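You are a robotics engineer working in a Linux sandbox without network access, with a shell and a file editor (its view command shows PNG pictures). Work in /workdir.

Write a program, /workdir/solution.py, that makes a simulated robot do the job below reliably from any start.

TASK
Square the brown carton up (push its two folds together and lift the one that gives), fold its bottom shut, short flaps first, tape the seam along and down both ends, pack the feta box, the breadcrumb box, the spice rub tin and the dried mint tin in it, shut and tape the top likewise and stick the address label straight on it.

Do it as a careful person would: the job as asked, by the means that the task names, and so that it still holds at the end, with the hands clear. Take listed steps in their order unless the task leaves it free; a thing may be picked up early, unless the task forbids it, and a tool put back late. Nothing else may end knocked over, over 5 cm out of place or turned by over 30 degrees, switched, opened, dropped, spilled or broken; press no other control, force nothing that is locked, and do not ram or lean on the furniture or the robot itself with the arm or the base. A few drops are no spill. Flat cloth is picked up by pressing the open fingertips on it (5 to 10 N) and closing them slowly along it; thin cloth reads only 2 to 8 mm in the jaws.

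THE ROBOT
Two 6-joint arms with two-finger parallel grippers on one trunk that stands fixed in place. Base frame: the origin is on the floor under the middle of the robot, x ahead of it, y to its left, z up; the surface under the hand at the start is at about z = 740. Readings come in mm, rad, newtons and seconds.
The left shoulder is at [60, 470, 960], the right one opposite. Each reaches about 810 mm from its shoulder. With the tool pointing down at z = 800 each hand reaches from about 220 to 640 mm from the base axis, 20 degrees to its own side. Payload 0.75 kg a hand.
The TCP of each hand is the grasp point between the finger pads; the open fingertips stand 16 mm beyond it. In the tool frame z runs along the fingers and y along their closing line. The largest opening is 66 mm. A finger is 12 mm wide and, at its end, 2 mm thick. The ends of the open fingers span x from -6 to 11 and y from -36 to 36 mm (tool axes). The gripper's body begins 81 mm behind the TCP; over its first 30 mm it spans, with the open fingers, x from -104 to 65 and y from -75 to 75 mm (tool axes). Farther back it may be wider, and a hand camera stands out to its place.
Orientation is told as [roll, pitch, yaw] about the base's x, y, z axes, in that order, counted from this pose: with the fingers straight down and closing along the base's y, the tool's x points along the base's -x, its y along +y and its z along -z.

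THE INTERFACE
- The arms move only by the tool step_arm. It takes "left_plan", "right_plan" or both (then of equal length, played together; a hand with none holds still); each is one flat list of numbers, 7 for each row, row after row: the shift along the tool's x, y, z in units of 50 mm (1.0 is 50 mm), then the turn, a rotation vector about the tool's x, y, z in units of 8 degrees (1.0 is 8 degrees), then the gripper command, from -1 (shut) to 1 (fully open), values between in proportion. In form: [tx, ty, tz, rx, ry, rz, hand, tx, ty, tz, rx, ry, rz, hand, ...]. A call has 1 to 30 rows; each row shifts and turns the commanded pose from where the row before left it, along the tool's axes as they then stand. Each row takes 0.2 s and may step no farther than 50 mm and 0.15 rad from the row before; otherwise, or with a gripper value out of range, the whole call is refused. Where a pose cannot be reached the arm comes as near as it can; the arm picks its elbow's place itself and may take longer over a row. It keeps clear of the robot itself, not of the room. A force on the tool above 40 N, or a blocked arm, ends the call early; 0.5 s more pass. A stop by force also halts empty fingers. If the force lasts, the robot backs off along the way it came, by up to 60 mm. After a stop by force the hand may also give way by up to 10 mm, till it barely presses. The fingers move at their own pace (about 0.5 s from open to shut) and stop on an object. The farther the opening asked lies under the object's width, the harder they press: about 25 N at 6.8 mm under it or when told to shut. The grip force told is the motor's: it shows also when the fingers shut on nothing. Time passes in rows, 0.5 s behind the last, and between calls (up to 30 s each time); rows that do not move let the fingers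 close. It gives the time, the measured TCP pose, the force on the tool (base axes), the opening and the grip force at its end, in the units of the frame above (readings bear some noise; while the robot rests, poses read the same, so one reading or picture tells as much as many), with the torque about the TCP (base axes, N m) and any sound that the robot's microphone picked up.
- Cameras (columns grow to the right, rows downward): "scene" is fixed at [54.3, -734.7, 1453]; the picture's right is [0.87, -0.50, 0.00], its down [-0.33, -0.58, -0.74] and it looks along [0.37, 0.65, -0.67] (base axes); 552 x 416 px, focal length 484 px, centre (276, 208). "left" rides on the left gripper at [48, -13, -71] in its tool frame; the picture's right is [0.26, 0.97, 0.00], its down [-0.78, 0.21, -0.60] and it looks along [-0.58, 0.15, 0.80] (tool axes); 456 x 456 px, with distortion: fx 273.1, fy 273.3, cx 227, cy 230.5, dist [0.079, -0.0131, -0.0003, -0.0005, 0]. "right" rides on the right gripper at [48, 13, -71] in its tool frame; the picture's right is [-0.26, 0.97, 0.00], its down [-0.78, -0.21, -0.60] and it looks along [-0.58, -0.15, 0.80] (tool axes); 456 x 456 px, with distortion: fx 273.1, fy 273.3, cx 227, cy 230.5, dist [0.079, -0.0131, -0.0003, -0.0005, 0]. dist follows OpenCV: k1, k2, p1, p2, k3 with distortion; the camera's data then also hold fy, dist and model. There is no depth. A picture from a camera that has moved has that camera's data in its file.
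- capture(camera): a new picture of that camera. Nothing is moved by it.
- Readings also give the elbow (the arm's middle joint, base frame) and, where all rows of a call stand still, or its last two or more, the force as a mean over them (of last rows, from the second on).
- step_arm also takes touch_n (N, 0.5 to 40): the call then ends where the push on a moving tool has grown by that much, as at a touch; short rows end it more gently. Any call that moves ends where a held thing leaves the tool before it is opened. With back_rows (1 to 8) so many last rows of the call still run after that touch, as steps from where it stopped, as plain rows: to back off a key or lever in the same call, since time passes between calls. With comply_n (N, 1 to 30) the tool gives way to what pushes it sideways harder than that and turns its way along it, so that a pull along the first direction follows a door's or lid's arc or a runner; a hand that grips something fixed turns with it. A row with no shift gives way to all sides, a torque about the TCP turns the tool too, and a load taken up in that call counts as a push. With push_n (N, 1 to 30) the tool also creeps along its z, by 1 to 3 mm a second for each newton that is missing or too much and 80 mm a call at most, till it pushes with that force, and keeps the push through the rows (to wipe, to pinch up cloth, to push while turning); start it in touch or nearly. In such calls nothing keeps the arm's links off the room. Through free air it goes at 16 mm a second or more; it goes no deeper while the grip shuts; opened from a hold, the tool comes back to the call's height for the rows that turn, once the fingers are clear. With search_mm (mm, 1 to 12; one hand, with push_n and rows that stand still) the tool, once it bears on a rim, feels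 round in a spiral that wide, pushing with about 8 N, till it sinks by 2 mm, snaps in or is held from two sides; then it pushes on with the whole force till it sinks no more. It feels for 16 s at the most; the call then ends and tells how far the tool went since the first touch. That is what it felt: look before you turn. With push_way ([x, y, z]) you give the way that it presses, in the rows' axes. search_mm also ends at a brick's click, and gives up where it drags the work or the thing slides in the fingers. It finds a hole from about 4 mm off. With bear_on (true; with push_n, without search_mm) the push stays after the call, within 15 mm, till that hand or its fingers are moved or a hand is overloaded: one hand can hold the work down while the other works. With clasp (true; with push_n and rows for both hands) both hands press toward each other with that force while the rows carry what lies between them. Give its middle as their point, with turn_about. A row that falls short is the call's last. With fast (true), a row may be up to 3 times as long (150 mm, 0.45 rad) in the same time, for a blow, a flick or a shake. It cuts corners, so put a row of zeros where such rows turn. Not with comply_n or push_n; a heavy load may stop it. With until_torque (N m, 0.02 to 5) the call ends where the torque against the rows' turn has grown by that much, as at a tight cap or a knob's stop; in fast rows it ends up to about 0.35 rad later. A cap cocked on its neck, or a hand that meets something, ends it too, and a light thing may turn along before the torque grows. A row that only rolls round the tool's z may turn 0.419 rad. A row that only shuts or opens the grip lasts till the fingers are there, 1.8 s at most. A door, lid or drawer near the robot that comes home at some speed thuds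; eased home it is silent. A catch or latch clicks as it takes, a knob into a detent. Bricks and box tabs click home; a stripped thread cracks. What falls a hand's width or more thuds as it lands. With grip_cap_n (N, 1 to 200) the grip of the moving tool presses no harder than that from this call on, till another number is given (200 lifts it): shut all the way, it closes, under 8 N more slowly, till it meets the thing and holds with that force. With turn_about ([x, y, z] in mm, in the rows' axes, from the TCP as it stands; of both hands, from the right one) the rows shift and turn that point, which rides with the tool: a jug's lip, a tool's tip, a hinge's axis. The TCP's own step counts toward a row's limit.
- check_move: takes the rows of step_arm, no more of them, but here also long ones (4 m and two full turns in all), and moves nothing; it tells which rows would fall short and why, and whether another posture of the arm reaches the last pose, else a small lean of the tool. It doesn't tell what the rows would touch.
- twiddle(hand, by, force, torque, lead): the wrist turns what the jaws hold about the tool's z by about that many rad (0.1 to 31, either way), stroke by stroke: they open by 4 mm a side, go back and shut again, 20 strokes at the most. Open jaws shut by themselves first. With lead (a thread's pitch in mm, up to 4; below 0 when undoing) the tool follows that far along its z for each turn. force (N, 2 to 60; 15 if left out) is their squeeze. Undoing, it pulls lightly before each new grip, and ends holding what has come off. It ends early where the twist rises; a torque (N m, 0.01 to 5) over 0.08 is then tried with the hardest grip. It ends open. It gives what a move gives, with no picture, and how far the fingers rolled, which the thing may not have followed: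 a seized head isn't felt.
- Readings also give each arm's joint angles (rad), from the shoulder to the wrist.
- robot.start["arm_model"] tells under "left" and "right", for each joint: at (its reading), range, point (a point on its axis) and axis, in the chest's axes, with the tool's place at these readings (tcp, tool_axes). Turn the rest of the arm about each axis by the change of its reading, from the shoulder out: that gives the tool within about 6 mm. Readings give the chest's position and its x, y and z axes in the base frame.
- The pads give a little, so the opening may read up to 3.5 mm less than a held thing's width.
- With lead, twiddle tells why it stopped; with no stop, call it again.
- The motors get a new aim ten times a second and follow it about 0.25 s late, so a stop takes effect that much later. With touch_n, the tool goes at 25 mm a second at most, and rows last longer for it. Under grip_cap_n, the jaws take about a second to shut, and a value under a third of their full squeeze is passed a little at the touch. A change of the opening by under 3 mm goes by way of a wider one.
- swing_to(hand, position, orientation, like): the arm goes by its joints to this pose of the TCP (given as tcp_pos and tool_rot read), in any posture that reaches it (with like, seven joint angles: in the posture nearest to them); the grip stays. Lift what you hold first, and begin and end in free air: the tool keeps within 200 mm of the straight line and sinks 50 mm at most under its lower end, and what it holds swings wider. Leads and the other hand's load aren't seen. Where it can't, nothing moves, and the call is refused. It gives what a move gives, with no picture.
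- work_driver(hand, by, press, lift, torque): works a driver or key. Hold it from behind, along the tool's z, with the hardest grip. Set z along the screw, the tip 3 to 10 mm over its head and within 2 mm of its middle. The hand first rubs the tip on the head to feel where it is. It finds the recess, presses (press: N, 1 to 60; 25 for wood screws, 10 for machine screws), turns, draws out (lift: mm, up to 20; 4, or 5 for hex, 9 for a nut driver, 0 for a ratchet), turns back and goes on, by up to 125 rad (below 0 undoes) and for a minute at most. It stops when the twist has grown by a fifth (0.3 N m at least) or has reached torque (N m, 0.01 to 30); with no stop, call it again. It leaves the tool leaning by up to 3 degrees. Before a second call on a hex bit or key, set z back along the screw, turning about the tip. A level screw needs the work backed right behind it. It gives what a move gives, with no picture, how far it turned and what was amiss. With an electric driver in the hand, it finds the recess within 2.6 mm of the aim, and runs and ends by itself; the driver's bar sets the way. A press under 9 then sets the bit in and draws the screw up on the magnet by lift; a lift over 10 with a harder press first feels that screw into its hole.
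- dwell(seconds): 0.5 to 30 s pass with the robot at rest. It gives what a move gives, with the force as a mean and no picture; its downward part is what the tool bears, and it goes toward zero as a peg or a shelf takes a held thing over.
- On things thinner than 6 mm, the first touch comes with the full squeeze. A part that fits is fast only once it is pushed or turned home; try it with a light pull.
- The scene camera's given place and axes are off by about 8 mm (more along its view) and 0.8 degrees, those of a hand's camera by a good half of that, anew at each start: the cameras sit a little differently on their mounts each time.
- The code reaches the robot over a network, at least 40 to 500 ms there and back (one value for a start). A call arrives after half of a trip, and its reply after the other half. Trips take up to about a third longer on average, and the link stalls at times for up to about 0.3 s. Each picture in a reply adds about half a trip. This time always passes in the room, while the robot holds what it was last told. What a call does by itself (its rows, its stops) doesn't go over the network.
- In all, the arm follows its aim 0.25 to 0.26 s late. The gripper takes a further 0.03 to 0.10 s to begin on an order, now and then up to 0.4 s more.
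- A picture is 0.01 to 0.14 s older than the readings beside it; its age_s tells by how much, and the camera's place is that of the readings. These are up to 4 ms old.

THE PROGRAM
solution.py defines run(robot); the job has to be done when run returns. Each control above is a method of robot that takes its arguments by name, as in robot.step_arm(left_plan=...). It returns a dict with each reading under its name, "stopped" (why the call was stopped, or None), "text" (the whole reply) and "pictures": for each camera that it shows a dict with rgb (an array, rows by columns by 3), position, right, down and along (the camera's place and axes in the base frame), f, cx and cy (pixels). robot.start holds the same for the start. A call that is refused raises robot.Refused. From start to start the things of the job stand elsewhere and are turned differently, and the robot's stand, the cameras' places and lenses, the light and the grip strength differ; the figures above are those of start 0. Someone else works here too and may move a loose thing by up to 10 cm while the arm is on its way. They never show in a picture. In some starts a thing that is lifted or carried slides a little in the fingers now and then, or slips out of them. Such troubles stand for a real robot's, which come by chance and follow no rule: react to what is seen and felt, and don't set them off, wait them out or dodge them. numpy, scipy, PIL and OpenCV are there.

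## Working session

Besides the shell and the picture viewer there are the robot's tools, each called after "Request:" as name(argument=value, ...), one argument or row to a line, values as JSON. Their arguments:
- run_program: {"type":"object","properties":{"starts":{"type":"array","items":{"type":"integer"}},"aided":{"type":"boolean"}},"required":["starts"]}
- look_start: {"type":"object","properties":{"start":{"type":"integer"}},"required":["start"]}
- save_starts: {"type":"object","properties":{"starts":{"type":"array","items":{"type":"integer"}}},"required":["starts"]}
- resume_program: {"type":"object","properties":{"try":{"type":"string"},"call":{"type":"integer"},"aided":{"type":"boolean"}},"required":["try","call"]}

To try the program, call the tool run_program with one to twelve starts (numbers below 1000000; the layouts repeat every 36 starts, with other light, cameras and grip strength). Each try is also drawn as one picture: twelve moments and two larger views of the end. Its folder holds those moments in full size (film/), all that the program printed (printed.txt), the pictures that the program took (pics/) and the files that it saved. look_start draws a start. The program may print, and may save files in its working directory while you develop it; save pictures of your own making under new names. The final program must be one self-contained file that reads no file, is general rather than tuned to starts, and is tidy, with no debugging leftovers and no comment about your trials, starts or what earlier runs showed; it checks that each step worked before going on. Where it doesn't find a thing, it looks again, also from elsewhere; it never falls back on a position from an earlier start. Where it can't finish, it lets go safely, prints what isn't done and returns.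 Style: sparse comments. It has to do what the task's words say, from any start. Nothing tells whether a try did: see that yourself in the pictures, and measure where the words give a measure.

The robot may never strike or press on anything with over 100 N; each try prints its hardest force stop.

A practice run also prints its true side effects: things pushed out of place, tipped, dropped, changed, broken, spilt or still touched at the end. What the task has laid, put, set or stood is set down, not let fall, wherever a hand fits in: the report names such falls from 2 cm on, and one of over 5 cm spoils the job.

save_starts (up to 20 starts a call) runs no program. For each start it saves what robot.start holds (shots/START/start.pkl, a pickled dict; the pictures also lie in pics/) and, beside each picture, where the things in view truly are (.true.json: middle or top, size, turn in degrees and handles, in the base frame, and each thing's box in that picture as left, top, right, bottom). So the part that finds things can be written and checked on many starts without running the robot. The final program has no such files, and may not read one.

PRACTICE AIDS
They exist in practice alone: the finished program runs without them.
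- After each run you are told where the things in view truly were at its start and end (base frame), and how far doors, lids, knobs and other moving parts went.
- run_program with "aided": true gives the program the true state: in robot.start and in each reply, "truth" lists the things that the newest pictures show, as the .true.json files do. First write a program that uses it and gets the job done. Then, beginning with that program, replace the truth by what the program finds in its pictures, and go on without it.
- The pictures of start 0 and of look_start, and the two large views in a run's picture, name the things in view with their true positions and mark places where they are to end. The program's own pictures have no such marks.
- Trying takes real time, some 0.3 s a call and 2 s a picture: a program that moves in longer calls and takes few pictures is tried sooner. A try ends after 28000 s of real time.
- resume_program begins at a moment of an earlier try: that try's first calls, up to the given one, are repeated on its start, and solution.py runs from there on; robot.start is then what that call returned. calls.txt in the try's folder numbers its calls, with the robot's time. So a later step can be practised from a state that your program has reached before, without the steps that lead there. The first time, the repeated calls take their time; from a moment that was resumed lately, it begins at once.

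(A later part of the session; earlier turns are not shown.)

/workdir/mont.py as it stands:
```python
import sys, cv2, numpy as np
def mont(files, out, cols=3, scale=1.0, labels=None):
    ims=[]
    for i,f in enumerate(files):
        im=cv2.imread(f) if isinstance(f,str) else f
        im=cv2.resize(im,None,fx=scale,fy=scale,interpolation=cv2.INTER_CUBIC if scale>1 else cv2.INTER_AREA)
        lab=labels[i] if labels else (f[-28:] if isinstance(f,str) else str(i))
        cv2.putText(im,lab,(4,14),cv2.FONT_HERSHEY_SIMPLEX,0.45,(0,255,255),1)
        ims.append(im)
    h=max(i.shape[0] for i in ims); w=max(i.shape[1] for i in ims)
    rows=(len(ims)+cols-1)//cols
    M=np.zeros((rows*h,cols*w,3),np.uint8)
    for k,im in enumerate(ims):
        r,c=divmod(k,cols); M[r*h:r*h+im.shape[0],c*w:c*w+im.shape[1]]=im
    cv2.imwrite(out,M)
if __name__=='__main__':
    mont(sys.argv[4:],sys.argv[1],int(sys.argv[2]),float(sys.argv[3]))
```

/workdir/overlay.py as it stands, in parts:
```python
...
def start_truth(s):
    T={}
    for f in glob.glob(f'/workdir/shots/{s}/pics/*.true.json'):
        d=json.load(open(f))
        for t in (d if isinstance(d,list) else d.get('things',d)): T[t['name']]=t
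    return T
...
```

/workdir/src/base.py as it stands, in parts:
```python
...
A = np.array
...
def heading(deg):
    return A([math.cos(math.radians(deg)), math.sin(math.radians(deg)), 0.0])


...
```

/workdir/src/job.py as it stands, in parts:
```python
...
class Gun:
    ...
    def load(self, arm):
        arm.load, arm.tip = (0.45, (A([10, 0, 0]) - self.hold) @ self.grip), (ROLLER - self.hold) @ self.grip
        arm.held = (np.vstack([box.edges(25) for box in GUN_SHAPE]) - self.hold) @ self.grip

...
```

```bash
cd /workdir; cat src/dev.py hdr.py; cat dry.py; cat lg.py; cat lib.py
```

```text
import pickle, time, os, sys, traceback
np.set_printoptions(suppress=True, linewidth=170, precision=2)
class DevRig(Rig):
    def __init__(s, robot, resume=None):
        Rig.__init__(s, robot); s.n = 0; s.log = []; s.views = []; s.mem = {}; s.truth = {}
        s.note(robot.start)
        if resume:
            st = pickle.load(open(resume, 'rb'))
            s.truth.update(st.get('truth', {})); s.n = st['n']; s.mem = st['mem']; s.world = {k: [Box(*b) for b in v] for k, v in st.get('world', {}).items()}
            for h in SIDE: s.arms[h].__dict__.update({'synced':True,**st[h]})
    def note(s, o):
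        for t in o.get('truth') or []: s.truth[t['name']] = t
    def call(s, name, **kw):
        s.n += 1
        o = Rig.call(s, name, **kw); s.note(o)
        s.log.append((s.n, name, kw, {k: v for k, v in o.items() if k != 'pictures'}, {h: dict(a.__dict__) for h, a in s.arms.items()}))
        if o.get('stopped'): print(s.n, 'STOP', o['stopped'][:200])
        for k in o:
            if 'sound' in k or 'heard' in k: print(s.n, 'SOUND', o[k])
        return o
    obstacles = {}; checks = False
    def play(s, plans, rest=0):
        if s.checks:
            n = max(map(len, plans.values())); worst = {}
            for i in sorted({*range(0, n, 2), n-1}):
                S = {}
                for a in s.arms.values():
                    q, g = plans[a][min(i, len(plans[a])-1)][:2] if a in plans else (a.goal, a.grip); S[a.hand] = arm_shape(a, q, g)
                    if a not in plans: continue
                    D = {k: clearance(S[a.hand][1], b) for k, b in s.world.items() if k != 'carton'}; D['table'] = S[a.hand][1][:, 2].min()-TABLE
                    D['lim'] = math.degrees(slack(q))*1.5; D['reach'] = 605-np.linalg.norm(chain(a.hand, q)[2][3]-shoulder(a.hand)); D['sing'] = abs(math.degrees(q[4]))
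                    for k, d in D.items(): worst[a.hand[0]+':'+k] = min(worst.get(a.hand[0]+':'+k, (1e3, 0)), (round(d), i))
                worst['hands'] = min(worst.get('hands', (1e3, 0)), (round(clearance(S['left'][1], S['right'][0])), i))
            W = [f'{k}={d}@{i}' for k, (d, i) in worst.items() if d < 10]
            if W: print('CHK', s.n+1, f'n={n}', sys._getframe(2).f_code.co_name, *W, file=sys.stderr)
        return Rig.play(s, plans, rest)
    def choose(s, arm, options, *a, **k):
        try: return Rig.choose(s, arm, options, *a, **k)
        finally:
            if s.checks: print('PICK', sys._getframe(1).f_code.co_name, arm.hand, round(s.chose[0]), s.chose[1], file=sys.stderr)
    def furnish(s, T):
        s.obstacles = {n.split()[0]: [Box(t['centre'], rot(EZ, t['yaw']), t['size'])] for n, t in T.items() if 'size' in t and 'centre' in t and 'carton' not in n and 'gun' not in n}
        t = T.get('red tape gun')
        if t: s.obstacles['gun'] = [b.moved(A(t['centre'], float), rot(EZ, t['yaw'])) for b in (span((-18, 89), (-43, 63), (-29, 29)), span((-153, -18), (-27, -6), (-17, 17)), span((89, 153), (-60, 0), (-29, 29)))]
    def look(s, arm):
        v = Rig.look(s, arm); s.keep(v, arm.hand); return v
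    def keep(s, v, cam):
        s.views.append(dict(n=s.n, cam=cam, view={k: x for k, x in v.__dict__.items() if k != 'arm'}, truth=s.log[-1][3].get('truth'), arms={h: dict(a.__dict__) for h, a in s.arms.items()}))
    def scene(s):
        v = View(s.call('capture', camera='scene')['pictures']['scene']); s.keep(v, 'scene'); return v
    def mark(s, tag):
        pickle.dump(dict(n=s.n, mem=s.mem, truth=s.truth, world={k: [(b.centre, b.axes, b.half*2) for b in v] for k, v in s.world.items()}, **{h: a.__dict__ for h, a in s.arms.items()}), open(f'ck_{tag}.pkl', 'wb')); print('MARK', tag, s.n)
    def show(s, tag='', *arms):
        for a in arms or s.arms.values():
            p, R = a.pose; g, G = a.target
            print(s.n, tag, a.hand[0], p.round(0), 'err', (p-g).round(1), np.degrees(rotvec(R @ G.T)).round(1), 'F', a.force.round(0), 'op', a.opening)
    def angles(s, tag=''):
        T = {t['name']: t for t in s.log[-1][3].get('truth') or []}
        c = T.get('brown carton')
        print(s.n, tag, (c['centre'], c['yaw'], c['tilt']) if c else '-', ' '.join(''.join(w[:2] if i == 0 else w[0] for i, w in enumerate(n.split()[2:]))+f"={t['now']:.0f}" for n, t in sorted(T.items()) if 'now' in t))
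    def save(s):
        pickle.dump(dict(log=s.log, views=s.views), open('log.pkl', 'wb'))
def run(robot):
    rig = DevRig(robot, globals().get('RESUME'))
    try: experiment(rig)
    except Exception: traceback.print_exc(file=sys.stdout, limit=-3)
    finally: rig.save()
def teller(rig):
    L,Rr=rig.left,rig.right
    def tell(tag,look=None):
        rig.look(look) if look else rig.scene()
        TT={t['name']:t for t in rig.log[-1][3]['truth']}; T={n[13:]:t for n,t in TT.items() if 'brown carton' in n}; g=TT.get('red tape gun'); p,R=Rr.pose
        w=rig.mem.get('side','bottom'); pose=true_box(rig)
        print(rig.n,tag,*[f"{n[0]}={t['now']:.0f}" for n,t in sorted(T.items()) if 'now' in t and w in n],*[f"W={t['now']:.0f}" for n,t in T.items() if n=='left wall'],pose and (pose[0].round(),round(pose[1],1)),'e',(L.pose[0]-L.target[0]).round(0),(Rr.pose[0]-Rr.target[0]).round(0),*([(GUN_GRIP@R.T@(A(c)-p)+HOLD).round() for c in (g['centre'],g['handles'][0])] if g and Rr.grip<0 and np.linalg.norm(g['centre']-p)<100 else []))
    return tell
def true_box(rig):
    T={t['name'][13:]:t for t in rig.log[-1][3].get('truth') or [] if 'brown carton' in t['name']}
    for a,b in (('left','right'),('front','back')):
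        for w in ('bottom','top'):
            if f'{a} {w} flap' in T and f'{b} {w} flap' in T:
                p,q=A(T[f'{a} {w} flap']['pivot']),A(T[f'{b} {w} flap']['pivot']); return (p+q)[:2]/2,(bearing(q-p)-(a=='front')*90+135)%180-135
def world_from_truth(rig):
    T=rig.mem['T']
    rig.world={n.split()[0]:[Box(t['centre'],rot(EZ,t['yaw']),t['size'])] for n,t in T.items() if 'size' in t and 'centre' in t and 'carton' not in n and 'gun' not in n}
    t=T['red tape gun']; gun=A(t['centre']),rot(EZ,t['yaw']); rig.world['gun']=[b.moved(*gun) for b in GUN_SHAPE]; return gun
def placed(rig,box):
    p=true_box(rig)
    return box if rig.checks or not p else Carton(p[0],p[1],box.side)
def now(rig,name):
    t=rig.truth.get('brown carton '+name); return t['now'] if t else None
def need(rig,ok,what=''):
    if not rig.checks and not ok: raise Failed('experiment aborted '+what)
def keep(rig,box,tag):
    rig.mem['box']=(box.centre,box.turn,box.side); rig.mark(tag)
def true_gun_error(rig,tp):
    g=rig.truth['red tape gun']; p,R=rig.right.pose; c,h=[tp.grip@R.T@(A(x)-p)+tp.hold for x in (g['centre'],g['handles'][0])]
    d=math.degrees(math.atan2(h[2]-c[2],93)); return c[2]-141*math.sin(math.radians(d)),d,c
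def gun_teller(rig,tp,box):
    L,Rr=rig.left,rig.right
    def t2(tag,look=None):
        if rig.checks: return
        rig.look(look) if look else rig.scene()
        c0=rig.truth['brown carton']; p,R=Rr.pose; r=p+R@tp.grip.T@(ROLLER-tp.hold); s,dr,gc=true_gun_error(rig,tp); g=rig.truth['red tape gun']
        c,h=[(A(x)-box.at(0,0,LID))@box.axes for x in (g['centre'],g['handles'][0])]; G=box.axes.T@R@tp.grip.T
        d=c-h; a=math.atan2(d[0],-d[2])-math.atan2(16.5,93); te=math.atan2(G[0,0],-G[2,0])
        X=A([math.sin(a),0,-math.cos(a)]); Y=A([math.cos(a),0,math.sin(a)]); tr=c+141*X-47.5*Y; tr[1]=c[1]+d[1]*141/93
        print(rig.n,tag,c0['centre'][:2],c0['yaw'],'roller',tr.round(),'tilt',round(math.degrees(a)),'tw',round(math.degrees(a-te),1),'yaw',g['yaw'],g['tilt'],'c',gc.round(),'op',Rr.opening,'e',((p-Rr.target[0])@box.axes).round(),'F',(Rr.force@box.axes).round(),(L.force@box.axes).round())
    return t2
def heard(rig,word,since):
    return any(word in str(e[3].get('heard','')) for e in rig.log if e[0]>since)
def true_gun(rig):
    t=rig.truth.get('red tape gun') or rig.mem['T']['red tape gun']; return Gun(t['centre'],t['yaw'])
def true_items(rig):
    I=[Item('feta box','blue',(85,52,36)),Item('breadcrumb box','yellow',(90,50,40)),Item('spice rub tin','red',(54,54,38)),Item('dried mint tin','green',(50,50,42))]
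    for it in I:
        t=rig.truth.get(it.name) or rig.mem['T'][it.name]; it.foot=A(t['centre'])-EZ*it.size[2]/2; it.turn=t['yaw']+(90 if t['size'][0]<t['size'][1] else 0)
        rig.world.pop(it.name.split()[0],None); rig.world[it.name]=it.boxes()
    return I
def where(rig,box,name):
    t=rig.truth[name]; return ((A(t['centre'])-box.centre)@box.axes).round(),round((t['yaw']-box.turn)%180),t['tilt']
def same_state(rig):
    if rig.checks: return
    old=dict(rig.truth); rig.scene(); new={t['name']:t for t in rig.log[-1][3]['truth']}
    bad=[n for n,t in new.items() if n in old and 'centre' in t and np.linalg.norm(A(t['centre'])-old[n]['centre'])>9]
    need(rig,not bad,f'replay differs: {bad}')
"""Kinematic dry run of a dev solution.py (from its RESUME checkpoint)."""
import pickle, os, sys, io, contextlib, numpy as np
GG={}; exec(compile(open('/workdir/solution.py').read(),'solution.py','exec'),GG); globals().update({k:v for k,v in GG.items() if not k.startswith('__')})
ck=GG['RESUME']; n=pickle.load(open(ck,'rb'))['n']; L=pickle.load(open(os.path.dirname(ck)+'/log.pkl','rb'))['log']
last=[e for e in L if e[0]<=n][-1][3]; last=dict(last)
for e in L:
    if e[0]<=n and 'left_tcp_pos' in e[3]: last.update(e[3])
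pic=pickle.load(open('/workdir/shots/0/start.pkl','rb'))['pictures']
class Fake:
    start=last; rows=0
    def reply(s):
        o=dict(last); o['stopped']=None; o['heard']='rip, snap'; o['truth']=list(rig.truth.values())
        for h,a in rig.arms.items():
            q=a.goal-a.offset; o[h+'_joint angles']=np.insert(q,2,0).tolist(); p,R=chain(h,q)[:2]
            o[h+'_tcp_pos']=p.tolist(); o[h+'_tool_rot']=Rot.from_matrix(R@DOWN).as_euler('xyz').tolist(); o[h+'_opening']=max(33*(a.grip+1),GG.get('FAKE_OPEN',21) if a.grip<-.99 else 0)
        return o
    def step_arm(s,**k): s.rows+=max(len(v)//7 for n,v in k.items() if n.endswith('plan'))+4; return s.reply()
    def swing_to(s,**k): return s.reply()
    def dwell(s,**k): return s.reply()
    def capture(s,camera): o=s.reply(); o['pictures']={camera:pic[camera]}; return o
os.chdir('/tmp'); robot=Fake(); rig=DevRig(robot,ck); rig.truth={**rig.mem.get('T',{}),**rig.truth}
GG.update(GG.get('FAKES',{})); out=io.StringIO(); rig.checks=True
try:
    with contextlib.redirect_stdout(out): GG['experiment'](rig)
    print('dry ok',rig.n,'calls',round(robot.rows*.2),'s')
except Exception:
    import traceback; traceback.print_exc(limit=-4,file=sys.stdout); sys.exit(1)
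if '-v' in sys.argv: print(out.getvalue())
import sys; from lib import *
log,V,arms=loadrun(sys.argv[1]); lo,hi=int(sys.argv[2]),int(sys.argv[3])
for n,name,kw,o,A_ in log:
    if lo<=n<=hi and 'left_tcp_pos' in o:
        s=f"{n} {name[:4]} {len(kw.get('left_plan',kw.get('right_plan',[])))//7} t={o['time_s']:.0f}"
        for h in SIDE:
            a=mkarm(A_[h]); p,R=a.pose; s+=f" | {(p+R@MID).round()} e{(p-a.target[0]).round()} F{a.force.round()} {a.opening:.0f}"
        print(s.replace('. ',' ').replace('.]',']'),o.get('heard') or '')
import os, pickle, sys
for f in ('base','cam','body','rig','calib','see','job'):
    if os.path.exists(f'/workdir/src/{f}.py'): exec(compile(open(f'/workdir/src/{f}.py').read(),f'/workdir/src/{f}.py','exec'))
from mont import mont
np.set_printoptions(suppress=True, linewidth=170, precision=2)
import glob
def rundir(run): return sorted(glob.glob(f'/workdir/runs/{run}*'))[0]
def mkarm(d):
    a=Arm.__new__(Arm); a.stand=np.zeros(3); a.tip=TIP; a.__dict__.update(d); return a
def loadrun(run):
    L=pickle.load(open(rundir(run)+'/log.pkl','rb')); V=[]; last=L['log'][-1][4]
    arms={h:mkarm(last[h]) for h in SIDE}
    for e in L['views']:
        v=View.__new__(View); v.__dict__.update(e['view']); v.n=e['n']; v.cam=e['cam']; v.truth={t['name']:t for t in e['truth'] or []}; v.arms={h:mkarm(e['arms'][h]) for h in SIDE}
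        for h in SIDE: v.arms[h].offset=arms[h].offset; v.arms[h].stand=arms[h].stand
        if v.cam!='scene': v.arm=arms[v.cam]; v.p,v.R=v.arm.camera(v.shot)
        V.append(v)
    return L['log'],V,arms
def bgr(v): return cv2.cvtColor(v.rgb,cv2.COLOR_RGB2BGR)
def draw(im,v,P,col=(0,255,0),closed=True,k=1):
    P=A(P,float); Q=np.vstack([np.linspace(a,b,8) for a,b in zip(P,np.roll(P,-1,0))][:None if closed else -1])
    if (((Q-v.p)@v.R[:,2])<10).any(): return
    cv2.polylines(im,[(((v.project(Q)+.5)*k-.5)*16).astype(np.int32)],False,col,1,cv2.LINE_AA,4)
def outline(t):
    s=A(t['size']); c=A(t['centre'])
    if 'tin' in t['name']: a=np.linspace(0,2*np.pi,24); P=np.column_stack([np.cos(a)*s[0]/2,np.sin(a)*s[0]/2,np.full(24,s[2]/2)])
    else: P=A([[-1,-1,1],[1,-1,1],[1,1,1],[-1,1,1]])*s/2
    return P@rot(EZ,t['yaw']).T+c
def flat_outline(T):
    t=T['brown carton']; return A([[-115,-131,10],[275,-131,10],[275,131,10],[-115,131,10]])@rot(EZ,t['yaw']).T+t['centre']
def upright(im,v): return im if v.cam=='scene' else cv2.rotate(im,cv2.ROTATE_180)
def sheet(run,out='v/a.png',cols=4,scale=.8,ns=None):
    log,V,arms=loadrun(run); V=[v for v in V if ns is None or v.n in ns]
    mont([upright(bgr(v),v) for v in V],out,cols,scale,[f'{v.n} {v.cam}' for v in V])

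def zoom(run,point,ns=None,out='v/a.png',cols=4,k=3,w=60,h=45,cam='scene'):
    log,V,arms=loadrun(run); ims=[]; names=[]
    for v in V:
        if v.cam==cam and (ns is None or v.n in ns):
            u=v.project(point).astype(int); im=np.pad(bgr(v),((200,200),(200,200),(0,0)))[u[1]+200-h:u[1]+200+h,u[0]+200-w:u[0]+200+w]
            ims.append(cv2.resize(im,None,fx=k,fy=k,interpolation=cv2.INTER_CUBIC)); names.append(str(v.n))
    mont(ims,out,cols,1,names)
```

```bash
cd /workdir; grep -l "def sq\|arc\|radial" exp*.py; cat exp10.py; echo -------; cat exp27.py; echo ------; sed -n '/def label_test/,/^def exp/p' exp26.py
```

```text
exp18.py
exp4.py
exp5.py
RESUME='/workdir/runs/026_start25/ck_85.pkl'
def experiment(rig):
    L,Rr=rig.left,rig.right
    t=rig.mem['T']['brown carton']; u=rot(EZ,t['yaw'])@EX; v=np.cross(EZ,u); c=A([*t['centre'][:2],TABLE])
    def tell(tag):
        rig.look(Rr); T=rig.truth; w=T['brown carton back wall']; p=Rr.pose[0]+Rr.pose[1]@TIP
        print(rig.n,tag,w['pivot'],w['axis'],round(180-w['now'],1),'tip-RF',(p-w['pivot']).round(),'eL',(L.pose[0]-L.target[0]).round(0),'eR',(Rr.pose[0]-Rr.target[0]).round(0)); return w
    rig.truth.update(rig.mem['T'])
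    to=heading(-70); MID=A([3.75,0,15.5])
    def left(p,a,**k): return at(p,lean(a,to,-90),tip=MID,**k)
    def d(a): a=math.radians(a); return u*math.cos(a)+EZ*math.sin(a)
    ll,lr,hr=35,25,9
    LF=c-119*u-EZ*1; RF=c+277*u+EZ*hr; H=c+115*u+EZ*3.7; RR=lean(lr,-u)
    def first(a,s=SLACK,ll=35,P=None):
        P=P or np.interp(a,[85,100,120,160],[20,16,9,5]); f=-d(a)*P+d(a+90)*2.3
        return left(LF+s+EZ*3,ll,push=-u*(f@u)),at(H+s+161*d(a),lean(np.interp(a,[60,90,160],[25,15,5]),-u),push=f)
    s=A([-60,-100,0.]); print(Rr.force)
    rig.both([first(88,s,48,P=20)],4); tell('press'); print(Rr.force)
    for k in (4,8,14): rig.go(L,left(LF+s-u*k+EZ*3,48),speed=2); w=tell(k); print(Rr.force)
    if 180-w['now']<80 and not rig.checks: return
    rig.go(L,left(LF+s-u*25+EZ*15,48),left(LF+s-u*60+EZ*150,48),left(LF+s-u*170+EZ*260,48)); tell('alone')
    for b in (110,135,160):
        rig.go(Rr,*[first(a,s)[1] for a in np.linspace(b-22,b,7)],speed=12); tell(b)
    rig.scene()
    rig.go(Rr,*[first(a,s,P=3)[1] for a in range(156,119,-4)],speed=12); tell(120)
    def loose(a): p,R=first(a,s)[1][:2]; return Stop(p+d(a)*1,R)
    rig.go(Rr,*[loose(a) for a in range(116,95,-4)],speed=10); tell(96)
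    rig.go(Rr,*[Stop(loose(96).p+u*k,loose(96).R) for k in (50,70)],speed=6); tell('off'); rig.go(Rr,Stop(Rr.target[0]+u*20+EZ*60,Rr.target[1])); rig.scene(); rig.angles(); rig.mem['T'].update(rig.truth); rig.mark('square')
-------
RESUME='/workdir/runs/008_start25/ck_cal.pkl'
def experiment(rig):
    L,Rr=rig.left,rig.right; world_from_truth(rig); rig.truth.update(rig.mem['T'])
    def flat():
        t=rig.truth['brown carton']; return A([*(A(t['centre'])+heading(t['yaw'])*79)[:2],t['yaw']])
    def tell(tag):
        rig.scene(); print(rig.n,tag,flat().round(1),'e',(L.pose[0]-L.target[0]).round(),(Rr.pose[0]-Rr.target[0]).round(),'F',L.force.round(),Rr.force.round())
    def press(pose,xy,k,h,roll,op,z=0,f=0,tip=UNDER,d=(0,0,0)):
        p=placed_at(A([*xy,750.+z]),pose); return at(p+d,lean(k,heading(h),roll),grip_for(op),-EZ*f,tip)
    rig.travel(L,PARKED)
    for k,h,op in ((0,0,60),(25,0,60),(25,180,0)):
        P=flat(); ways={r:[press(P,(40,0),k,h,r,op,40),press(P,(40,0),k,h,r,op)] for r in (0,180)}
        r,q=rig.choose(Rr,ways); rig.travel(Rr,q,grip_for(op)); rig.settle(Rr,tolerance=2.)
        rig.go(Rr,press(P,(40,0),k,h,r,op,0,12),speed=10); tell(f'down {k} {h}')
        for d in ((-35,0,0),(-35,25,0),(0,0,0)):
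            rig.go(Rr,press(P,(40,0),k,h,r,op,0,12,d=d),speed=8); tell(d)
        rig.go(Rr,press(P,(40,0),k,h,r,op,40),speed=10)
    for k,roll in ((35,0),(52,0),(35,-90)):
        P=flat(); a,b=(-160,-70),(140,40)
        def pair(P,z=0,f=0): return press(P,a,k,-60,roll,0,z,f),press(P,b,0,0,0,0,z,f)
        for arm,i in ((L,0),(Rr,1)): rig.travel(arm,rig.choose(arm,{0:[pair(P,40)[i],pair(P)[i]]})[1],SHUT)
        rig.settle(L,Rr,tolerance=2.); rig.both([pair(P,0,11)],10); tell(f'both {k} {roll}')
        for d in ((-25,0,10),(0,0,0)):
            rig.both([pair(P+A(d)*t,0,11) for t in (.5,1)],8); tell(d)
        rig.both([pair(P,40)],10)
------
def label_test(rig,box,lay):
    global FAKE_OPEN
    L,Rr=rig.left,rig.right; FAKE_OPEN=0; t=rig.mem['T']['address label']; mid,ahead=A(t['centre']),heading(t['yaw']+90)
    def lt(tag):
        rig.look(Rr); t=rig.truth['address label']; print(rig.n,tag,t['centre'],t['yaw'],t['tilt'],t['foot_top_z'],rig.truth['label feeder']['centre'],'tip',(L.pose[0]+L.pose[1]@MID).round(),'op',L.opening,'F',L.force.round())
    def watch(target,eyes):
        ways={i:[Stop(*gaze('right',e,target,a),1.)]*2 for i,(e,a) in enumerate((e,a) for e in eyes for a in (EZ,-EZ,EX,-EX))}
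        rig.travel(Rr,rig.choose(Rr,ways,())[1],1.)
    rig.travel(L,PARKED); watch(mid+EZ*30,[mid+A([x,y,z]) for y in (-260,-300,-340) for z in (150,200) for x in (-60,-120)])
    rig.tell=lt; roll=take_label(rig,mid,ahead); rig.scene(); rig.mark('label')
    if not lay: return
    rig.travel(Rr,PARKED); watch(box.at(0,0,40),[box.at(x,y,z) for y in (-230,-200) for z in (110,160) for x in (60,120)])
    def stop(k,x,z,op=0): return at(box.at(x,0,LID+z),lean(k,box.e,roll),grip_for(op),tip=MID)
    k,q=rig.choose(L,{k:[stop(k,-41,130),stop(k,-41,5),stop(k,-90,25)] for k in (66,72,50,44)})
    rig.travel(L,q,speed=24)
    for z in (130,70,40,20,6):
        rig.go(L,stop(k,-41,z),speed=8); rig.settle(L,tolerance=2.); lt(f'z{z}'); print(where(rig,box,'address label'))
    def press(h,x,z,op,f=0): return at(box.at(x,0,LID+z),lean(18,heading(box.turn+h)),grip_for(op),-EZ*f,UNDER)
    h,q=rig.choose(Rr,{h:[press(h,40,40,40),press(h,40,0,40),press(h,-48,0,40)] for h in (180,)})
    rig.travel(Rr,q,grip_for(40)); rig.settle(Rr,tolerance=2.)
    rig.go(Rr,press(h,10,20,40),press(h,10,0,40,8),press(h,48,0,40,8),press(h,48,12,40),press(h,0,12,40),press(h,0,0,40,8),speed=8); lt('pressed')
    rig.go(L,stop(k,-41,8,10),rest=2); rig.scene(); rig.go(L,stop(k,-75,10,10),stop(k,-130,45,10),speed=6); lt('out'); rig.scene(); rig.travel(L,PARKED,but=['carton'])
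    rig.go(Rr,press(h,-52,0,40,8),press(h,-52,15,40),press(h,0,15,0),press(h,0,0,0,8),press(h,-52,0,0,8),press(h,-52,15,0),press(h,0,15,0),press(h,0,0,0,8),press(h,50,0,0,8),press(h,50,60,0),speed=10)
    rig.go(Rr,press(h,40,130,66)); lt('done'); print(where(rig,box,'address label')); rig.travel(Rr,PARKED); rig.scene()
def views(rig,box,z):
    L,Rr=rig.left,rig.right; t=box.turn
    look_at(rig,Rr,box.at(0,0,z),310,[(k,t+h,r) for k in (28,38,20) for h in (90,110,130) for r in (0,180)])
    look_at(rig,L,box.at(0,0,z),330,[(k,t+h,0) for k in (45,52,60) for h in (0,-15,15,-30)])
def refinder(rig):
    def refind(arm,it):
        rig.look(arm); t=rig.truth[it.name]; f=A(t['centre'])-EZ*it.size[2]/2
        if not rig.checks and np.linalg.norm(f-it.foot)>8: print(rig.n,'MOVED',it.name,f-it.foot); it.foot=f
    return refind
def experiment(rig):
```

```bash
cd /workdir; python3 - <<'E'
from lib import *
import overlay, pickle
LS=pickle.load(open('layouts_seen.pkl','rb'))
print(type(LS), list(LS.items())[0] if isinstance(LS,dict) else LS[0])
for s in range(36):
    T=overlay.start_truth(s)
    if s==0: print({k:{a:b for a,b in v.items() if a!='box'} for k,v in T.items() if 'now' not in v})
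    c=T.get('brown carton'); 
    u=heading(c['yaw']) if c else None
    b=[v for k,v in T.items() if 'board' in k]
    print(s, (A(c['centre'])+79*u).round()[:2] if c else None, c and c['yaw'], b and (b[0]['centre'][:2],b[0]['yaw']), [k.split()[0][:4] for k in T if 'carton' not in k])
E
```

```text
<class 'dict'> (0, {'gun': (array([ 464.08, -577.2 ,  -23.88]), np.float64(0.6833622118146928)), 'label': (array([605.74,  34.86,  65.  ]), np.float64(0.548751036676343)), 'foot': np.float64(667.0)})
{'brown carton': {'name': 'brown carton', 'centre': [440.0, -204.0, 742.0], 'size': [230.0, 101.0, 4.0], 'yaw': -118.0, 'tilt': 0, 'foot_top_z': [740.0, 743.0]}, 'feta box': {'name': 'feta box', 'centre': [331.0, 144.0, 766.0], 'size': [85.0, 52.0, 36.0], 'yaw': 2.0, 'tilt': 0, 'foot_top_z': [748.0, 784.0]}, 'brown carton inside': {'name': 'brown carton inside', 'top': [401.0, -182.0, 823.0], 'size': [218.0, 148.0], 'yaw': -118.0}, 'breadcrumb box': {'name': 'breadcrumb box', 'centre': [335.0, 49.0, 768.0], 'size': [90.0, 50.0, 40.0], 'yaw': 2.0, 'tilt': 0, 'foot_top_z': [748.0, 788.0]}, 'spice rub tin': {'name': 'spice rub tin', 'centre': [441.0, 148.0, 767.0], 'size': [54.0, 54.0, 38.0], 'yaw': -88.0, 'tilt': 0, 'foot_top_z': [748.0, 786.0]}, 'dried mint tin': {'name': 'dried mint tin', 'centre': [445.0, 52.0, 769.0], 'size': [50.0, 50.0, 42.0], 'yaw': -88.0, 'tilt': 0, 'foot_top_z': [748.0, 790.0]}, 'address label': {'name': 'address label', 'centre': [571.0, 67.0, 815.0], 'size': [76.0, 114.0, 0.0], 'yaw': -104.0, 'tilt': 0, 'foot_top_z': [814.0, 816.0]}, 'goods board': {'name': 'goods board', 'centre': [381.0, 98.0, 744.0], 'size': [200.0, 210.0, 8.0], 'yaw': -88.0, 'tilt': 0, 'foot_top_z': [740.0, 748.0]}, 'label feeder': {'name': 'label feeder', 'centre': [596.0, 61.0, 777.0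], 'size': [120.0, 118.0, 75.0], 'yaw': -104.0, 'tilt': 0, 'foot_top_z': [740.0, 815.0]}}
0 [ 403. -274.] -118.0 ([381.0, 98.0], -88.0) ['feta', 'brea', 'spic', 'drie', 'addr', 'good', 'labe']
1 [ 425. -220.] -74.0 ([383.0, 175.0], -9.0) ['feta', 'brea', 'spic', 'drie', 'addr', 'good', 'labe']
2 [ 448. -302.] -92.0 ([351.0, 57.0], -10.0) ['feta', 'brea', 'spic', 'drie', 'addr', 'good']
3 None None ([376.0, 185.0], 176.0) ['feta', 'brea', 'spic', 'drie', 'addr', 'good']
4 [ 440. -163.] -85.0 ([372.0, 207.0], -101.0) ['feta', 'brea', 'spic', 'drie', 'addr', 'good']
5 [ 450. -198.] -101.0 ([388.0, 210.0], -87.0) ['feta', 'brea', 'spic', 'drie', 'addr', 'good', 'labe']
6 [ 444. -266.] -61.0 ([385.0, 189.0], -91.0) ['feta', 'brea', 'spic', 'drie', 'addr', 'good']
7 [ 422. -139.] -90.0 ([380.0, 306.0], 87.0) ['feta', 'brea', 'spic', 'drie', 'addr', 'good']
8 [ 479. -292.] -104.0 ([380.0, 167.0], 176.0) ['feta', 'brea', 'spic', 'drie', 'addr', 'good']
9 [ 429. -287.] -76.0 ([382.0, 64.0], -78.0) ['feta', 'brea', 'spic', 'drie', 'addr', 'good']
10 [ 446. -196.] -71.0 ([361.0, 155.0], 92.0) ['feta', 'brea', 'spic', 'drie', 'addr', 'good']
11 None None ([380.0, 59.0], -93.0) ['feta', 'brea', 'spic', 'drie', 'addr', 'good']
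12 None None ([347.0, 259.0], 87.0) ['feta', 'brea', 'spic', 'drie', 'addr', 'good']
13 [ 499. -230.] -74.0 ([429.0, 175.0], 5.0) ['feta', 'brea', 'spic', 'drie', 'addr', 'good']
14 [ 376. -207.] -102.0 ([369.0, 151.0], 97.0) ['feta', 'brea', 'spic', 'drie', 'addr', 'good', 'labe']
15 None None ([373.0, 59.0], -93.0) ['feta', 'brea', 'spic', 'drie', 'addr', 'good', 'red']
16 [ 415. -248.] -96.0 ([354.0, 76.0], 2.0) ['feta', 'brea', 'spic', 'drie', 'addr', 'good']
17 [ 462. -225.] -111.0 ([423.0, 198.0], -168.0) ['feta', 'brea', 'spic', 'drie', 'addr', 'good']
18 None None ([372.0, 128.0], -178.0) ['feta', 'brea', 'spic', 'drie', 'addr', 'good', 'labe']
19 [ 416. -313.] -94.0 ([371.0, 144.0], 7.0) ['feta', 'brea', 'spic', 'drie', 'addr', 'good']
20 [ 458. -182.] -93.0 ([381.0, 269.0], -177.0) ['feta', 'brea', 'spic', 'drie', 'addr', 'good']
21 [ 472. -210.] -72.0 ([359.0, 176.0], -88.0) ['feta', 'brea', 'spic', 'drie', 'addr', 'good', 'labe']
22 [ 460. -259.] -79.0 ([375.0, 209.0], -86.0) ['feta', 'brea', 'spic', 'drie', 'addr', 'good']
23 [ 485. -276.] -77.0 ([367.0, 191.0], -165.0) ['feta', 'brea', 'spic', 'drie', 'addr', 'good', 'labe']
24 [ 435. -208.] -70.0 ([375.0, 154.0], -100.0) ['feta', 'brea', 'spic', 'drie', 'addr', 'good']
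25 [ 460. -242.] -90.0 ([393.0, 193.0], 178.0) ['feta', 'brea', 'spic', 'drie', 'addr', 'good', 'labe']
26 [ 409. -389.] -89.0 [] ['feta', 'brea', 'spic', 'drie', 'addr']
27 [ 422. -174.] -106.0 ([391.0, 226.0], 95.0) ['feta', 'brea', 'spic', 'drie', 'addr', 'good', 'labe']
28 [ 478. -208.] -76.0 ([344.0, 142.0], 175.0) ['feta', 'brea', 'spic', 'drie', 'addr', 'good']
29 [ 477. -335.] -78.0 ([405.0, 12.0], -93.0) ['feta', 'brea', 'spic', 'drie', 'addr', 'good']
30 [ 432. -225.] -106.0 ([430.0, 123.0], 96.0) ['feta', 'brea', 'spic', 'drie', 'addr', 'good']
31 [ 437. -250.] -63.0 ([374.0, 229.0], 173.0) ['feta', 'brea', 'spic', 'drie', 'addr', 'good', 'labe']
32 [ 469. -161.] -86.0 ([360.0, 287.0], -5.0) ['feta', 'brea', 'spic', 'drie', 'addr', 'good']
33 [ 458. -150.] -64.0 ([393.0, 217.0], -6.0) ['feta', 'brea', 'spic', 'drie', 'addr', 'good']
34 [ 391. -214.] -103.0 ([375.0, 112.0], -84.0) ['feta', 'brea', 'spic', 'drie', 'addr', 'good']
35 [ 417. -270.] -91.0 [] ['feta', 'brea', 'spic', 'drie', 'addr']
```

```bash
cd /workdir; cat exp9.py; echo ------; cat exp8.py | head -70; echo -----; sed -n '/^def exp/,$p' exp26.py; cat overlay.py | head -30
```

```text
RESUME='/workdir/runs/008_start25/ck_cal.pkl'
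def experiment(rig):
    L,Rr=rig.left,rig.right
    t=rig.mem['T']['brown carton']; u=rot(EZ,t['yaw'])@EX; c=A([*t['centre'][:2],TABLE]); rig.truth.update(rig.mem['T'])
    tip=lambda a:a.pose[0]+a.pose[1]@TIP
    low=lambda a:min((a.pose[0]+a.pose[1]@A([x,y*(a.opening/2+1),15.5]))[2] for x in (-1.5,9) for y in (-1,1))-TABLE
    LF=c-115*u; RF=c+275*u; to=heading(-80); RL=lean(25,to); RR=lean(25,-u)
    rig.play({L:L.swing([L.solve(*at(LF-14*u+EZ*90,RL)[:2],PARKED)],grip=-1),Rr:Rr.swing([Rr.solve(*at(RF+12*u+EZ*90,RR)[:2],PARKED)],grip=grip_for(50))})
    rig.both([(at(LF-14*u+EZ*12,RL),at(RF+10*u+EZ*12,RR))],15); rig.settle(L,Rr)
    for hl,hr,ll,lr in ((1,10,25,25),(1,7,25,25),(1,3,25,10),(4,10,25,25),(1,9,25,40),(1,2,25,0),(1,12,25,25)):
        RL=lean(ll,to); RR=lean(lr,-u)
        rig.both([(at(LF-10*u+EZ*(hl+4),RL),at(RF+8*u+EZ*(hr+4),RR))],6)
        rig.both([(at(LF-5*u+EZ*hl,RL),at(RF+5*u+EZ*hr,RR))],3); rig.settle(Rr,tolerance=.8)
        rig.both([(at(LF+EZ*hl,RL,push=u*10),at(RF+EZ*hr,RR,push=-u*10))],2); out=[f'z {tip(L)[2]-TABLE+2.4:.1f} {tip(Rr)[2]-TABLE-1.6:.1f} d {(tip(Rr)-tip(L))@u:.1f}']
        for F in (10,15,20,25,30):
            if rig.both([(at(LF+EZ*hl,RL,push=u*F),at(RF+EZ*(hr+15),RR,push=-u*F))],3): return
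            rig.look(Rr); a=rig.truth['brown carton right wall']['now']; out.append(f'{F}:{a}')
            if a>5: break
        print(hl,hr,ll,lr,*out,'e',(L.pose[0]-L.target[0]).round(),(Rr.pose[0]-Rr.target[0]).round(),'F',L.force.round(),Rr.force.round())
        rig.both([(at(LF+EZ*hl,RL,push=u*3),at(RF+EZ*hr,RR,push=-u*3)),(at(LF-8*u+EZ*(hl+2),RL),at(RF+8*u+EZ*(hr+2),RR))],4)
        rig.look(Rr); w=rig.truth['brown carton right wall']; u=A([-w['axis'][1],w['axis'][0],0]); u=unit(u*np.sign(-u[1])); m=A([*w['centre'][:2],TABLE]); print('  ',w['now'],m,u)
        LF=m-310*u; RF=m+80*u
------
RESUME='/workdir/runs/008_start25/ck_cal.pkl'
def diagonal(a): return math.sqrt(232**2+162**2+2*232*162*math.cos(math.radians(a)))
def experiment(rig):
    L,Rr=rig.left,rig.right
    t=rig.mem['T']['brown carton']; u=rot(EZ,t['yaw'])@EX; v=np.cross(EZ,u); c=A([*t['centre'][:2],TABLE])
    def tell(tag):
        rig.look(Rr); T=rig.truth; w=T['brown carton right wall']; tip=[a.pose[0]+a.pose[1]@TIP for a in (L,Rr)]
        print(rig.n,tag,w['centre'],w['now'],'d',np.linalg.norm(tip[0]-tip[1]).round(),'eL',(L.pose[0]-L.target[0]).round(0),'eR',(Rr.pose[0]-Rr.target[0]).round(0)); return w
    rig.truth.update(rig.mem['T'])
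    to=heading(-70); MID=A([3.75,0,15.5])
    def left(p,a,**k): return at(p,lean(a,to,-90),tip=MID,**k)
    def d(a): a=math.radians(a); return u*math.cos(a)+EZ*math.sin(a)
    for k,(ll,lr,hr) in enumerate(((35,25,9),)):
        LF=c-119*u-EZ*1; RF=c+277*u+EZ*hr; H=c+115*u+EZ*3.7; RR=lean(lr,-u); dn=EZ*3*(hr==0)
        if k==0: rig.play({L:L.swing([L.solve(*left(LF-14*u+EZ*90,ll)[:2],PARKED)],grip=-1),Rr:Rr.swing([Rr.solve(*at(RF+10*u+EZ*90,RR)[:2],PARKED)],grip=grip_for(50))})
        rig.both([(left(LF-10*u+EZ*12,ll),at(RF+8*u+EZ*8,RR))],15)
        rig.both([(left(LF-8*u,ll,push=-EZ*4),at(RF+8*u,RR,push=-dn)),(left(LF,ll,push=u*5-EZ*3),at(RF,RR,push=-u*5-dn)),(left(LF,ll,push=u*14-EZ*2),at(RF,RR,push=-u*14))],4)
        def first(a):
            P=np.interp(a,[10,25,35,60],[14,10,7,5]); f=-d(a)*P+d(a+90)*2
            return left(LF+EZ*2,ll,push=-u*(f@u)-EZ*2),at(H+162*d(a+2),lean(lr+(30-lr)*min(1,max(0,a-8)/30),-u),push=f)
        rig.both([first(a) for a in (2,4,6)],4); w=tell((ll,lr,hr))
        break
        rig.both([(left(LF,ll,push=u*3),at(RF,RR,push=-u*3)),(left(LF-8*u+EZ*5,ll),at(RF+8*u+EZ*3,RR))],4)
        w=tell('back'); u=A([-w['axis'][1],w['axis'][0],0]); u=unit(u*np.sign(-u[1])); c=A([*w['centre'][:2],TABLE])-195*u
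    if w['now']<4 and not rig.checks: return
    rig.both([first(a) for a in range(10,67,4)],12); tell(68)
    def second(a):
        r=68+(a-68)*7/52; b=a-r; pl,pr=H+234*d(180-b),H+162*d(r); e=unit(pr-pl)
        return left(pl,35+b*.65,push=e*3.5-EZ),at(pr,lean(30+b*.6,-u),push=-e*3.5-EZ)
    rig.both([second(a) for a in range(72,121,4)],15); tell(120); rig.mark('120')
    e=heading(-110)
    def held(M,a,roll,F=3.2):
        h=diagonal(a)/2
        return left(M-e*(h+2),68,push=e*F),at(M+e*h,rot(e,-roll)@lean(65+roll*25/90,-e),push=-e*F)
    M=A([410,-200,975.])
    rig.both([held(M,125,0)],15); tell('air'); rig.scene()
    rig.both([held(M,125+r/9,r) for r in range(10,91,10)],15); tell('rolled'); rig.scene()
    rig.both([held(M,a,90,4) for a in (145,160)],8); tell('160'); rig.scene()
    M[2]=871
    rig.both([held(M+EZ*25,125,90,2),held(M,125,90,2)],10); tell('down'); rig.scene()
    rig.both([held(M,100,90,1),held(M,75,90,0)],8); tell('free'); rig.scene(); rig.angles(); rig.mark('up')
-----
def experiment(rig):
    rig.refind=refinder(rig)
    global FAKE_OPEN
    L,Rr=rig.left,rig.right; box=Carton(*rig.mem['box']); gun=true_gun(rig); rig.tell=tell=teller(rig); lay=False
    try:
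        tape(rig,box,gun,tell); box=placed(rig,box); views(rig,box,0); keep(rig,box,'taped')
        goal=Carton([415,-225],-50,'top')
        turn_over(rig,box,goal); rig.mem['side']='top'; tell('over'); box=placed(rig,goal); views(rig,box,40); keep(rig,box,'over')
        I=true_items(rig); FAKE_OPEN=51
        spread_long_flaps(rig,box); tell('spread'); box=placed(rig,box); rig.world['carton']=box.shell(SPREAD); views(rig,box,20); keep(rig,box,'spread')
        for it,y,h in zip(I,(-32,-32,49,49),(0,36,0,38)):
            pack(rig,box,it,y,h); tell(it.name,Rr); box=placed(rig,box); print(where(rig,box,it.name))
        for it in I: del rig.world[it.name]
        views(rig,box,20); keep(rig,box,'packed'); FAKE_OPEN=0
        fold_flaps(rig,box,SPREAD); tell('folded'); views(rig,box,20); box=placed(rig,box); hold_seam(rig,box); tell('held'); keep(rig,box,'held2')
        need(rig,now(rig,'front top flap')>80 and now(rig,'back top flap')>80)
        tape(rig,box,true_gun(rig),tell); box=placed(rig,box); views(rig,box,0); keep(rig,box,'taped2'); lay=True
    except Failed as e:
        if rig.checks: raise
        traceback.print_exc(file=sys.stdout,limit=4); rig.scene()
        if any(a.load and a.opening>12 for a in (L,Rr)): return
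        L.unload(); Rr.unload()
        for a in (L,Rr): withdraw(rig,a,EZ*90)
    label_test(rig,box,lay)
from lib import *
import json
def start_truth(s):
    T={}
    for f in glob.glob(f'/workdir/shots/{s}/pics/*.true.json'):
        d=json.load(open(f))
        for t in (d if isinstance(d,list) else d.get('things',d)): T[t['name']]=t
    return T
if __name__=='__main__':
    im=np.full((620,1200,3),255,np.uint8)
    def px(P): P=A(P); return np.column_stack([420-P[:,1],800-P[:,0]]).astype(np.int32)
    for x in range(200,801,100): cv2.line(im,(0,800-x),(1200,800-x),(225,225,225)); cv2.putText(im,str(x),(2,798-x),0,.4,(0,0,0))
    for y in range(-700,401,100): cv2.line(im,(420-y,0),(420-y,620),(225,225,225)); cv2.putText(im,str(y),(420-y,612),0,.4,(0,0,0))
    for s in range(36):
        T=start_truth(s); row=[s]
        for n,c in (('goods board',(0,160,0)),('label feeder',(0,0,0))):
            if n in T: o=outline(T[n]); cv2.polylines(im,[px(o)],True,c,1,cv2.LINE_AA); row+=[n[0],o[o[:,1].argmin(),:2].round().tolist()]
        if 'red tape gun' in T:
            t=T['red tape gun']; G=A([[-153,-16,0],[-20,-16,0],[0,50,0],[35,63,0],[80,40,0],[153,-47,0],[141,-60,0],[-20,-26,0]])@rot(EZ,t['yaw']).T+t['centre']; cv2.polylines(im,[px(G)],True,(0,0,255),1,cv2.LINE_AA); row+=['gun',t['centre'][:2],t['yaw']]
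        if 'brown carton' in T:
            o=flat_outline(T); cv2.polylines(im,[px(o[[0,3]])],False,(255,120,0),1,cv2.LINE_AA); cv2.polylines(im,[px(o[[1,2]])],False,(255,0,255),1,cv2.LINE_AA); row+=['LF',o[[0,3]].mean(0)[:2].round().tolist(),T['brown carton']['yaw']+90]
        print(*row)
    cv2.imwrite('v/a.png',im)
```

```bash
cd /workdir; cat runs/026*/printed.txt | head -60; ls runs/026* runs/027*; grep -n "stand_up" exp*.py | head
```

```text
34 8 [463.0, -436.0, 768.0] [-1.0, -0.02, 0.0] 8.6 tip-RF [-2. -1.  1.] eL [-3. -0. -3.] eR [1. 0. 3.]
36 50 [462.0, -382.0, 867.0] [-1.0, -0.02, 0.01] 50.2 tip-RF [-2. -1.  0.] eL [-4. -1. -1.] eR [ 1. -2.  0.]
38 shift [403.0, -480.0, 867.0] [-1.0, -0.01, 0.01] 50.3 tip-RF [-2. -0.  1.] eL [-2.  1. -2.] eR [1. 1. 1.]
40 85 [401.0, -391.0, 903.0] [-1.0, -0.01, 0.0] 86.4 tip-RF [-1. -1.  2.] eL [-2. -1. -2.] eR [-0. -0.  1.]
MARK 85 40
41 SOUND thud
42 alone [387.0, -370.0, 816.0] [-1.0, -0.04, 0.0] 26.7 tip-RF [ 14. -21.  90.] eL [-0.  0. -0.] eR [1. 1. 2.]
44 110 [387.0, -370.0, 816.0] [-1.0, -0.04, 0.0] 26.7 tip-RF [11. 45. 74.] eL [-1.  1.  1.] eR [-1. -2. -5.]
46 135 [387.0, -370.0, 816.0] [-1.0, -0.04, 0.0] 26.7 tip-RF [ 12. 100.  37.] eL [-1.  1.  1.] eR [-1. -6. -5.]
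48 160 [391.0, -371.0, 789.0] [-1.0, -0.06, 0.0] 16.4 tip-RF [  8. 137.   6.] eL [-1.  1. -0.] eR [-1. -7. -3.]
51 120 [391.0, -371.0, 789.0] [-1.0, -0.06, 0.0] 16.4 tip-RF [ 8. 73. 93.] eL [-1.  2.  1.] eR [-0. -1. -1.]
53 96 [391.0, -371.0, 789.0] [-1.0, -0.06, 0.0] 16.4 tip-RF [ 10.  10. 117.] eL [-1.  2.  2.] eR [1. 0. 1.]
55 off [391.0, -371.0, 789.0] [-1.0, -0.06, 0.0] 16.4 tip-RF [  9. -60. 117.] eL [-2.  2.  2.] eR [-0. -0.  1.]
57  - babf=0 batf=-0 baw=164 lebf=0 letf=0 lew=16 ribf=1 ritf=1 riw=16
MARK square 57
runs/026_start25:
calls.txt
ck_85.pkl
ck_square.pkl
film
film.png
log.pkl
pics
printed.txt
solution.py

runs/027_start25:
calls.txt
ck_square.pkl
film
film.png
log.pkl
pics
printed.txt
solution.py
```

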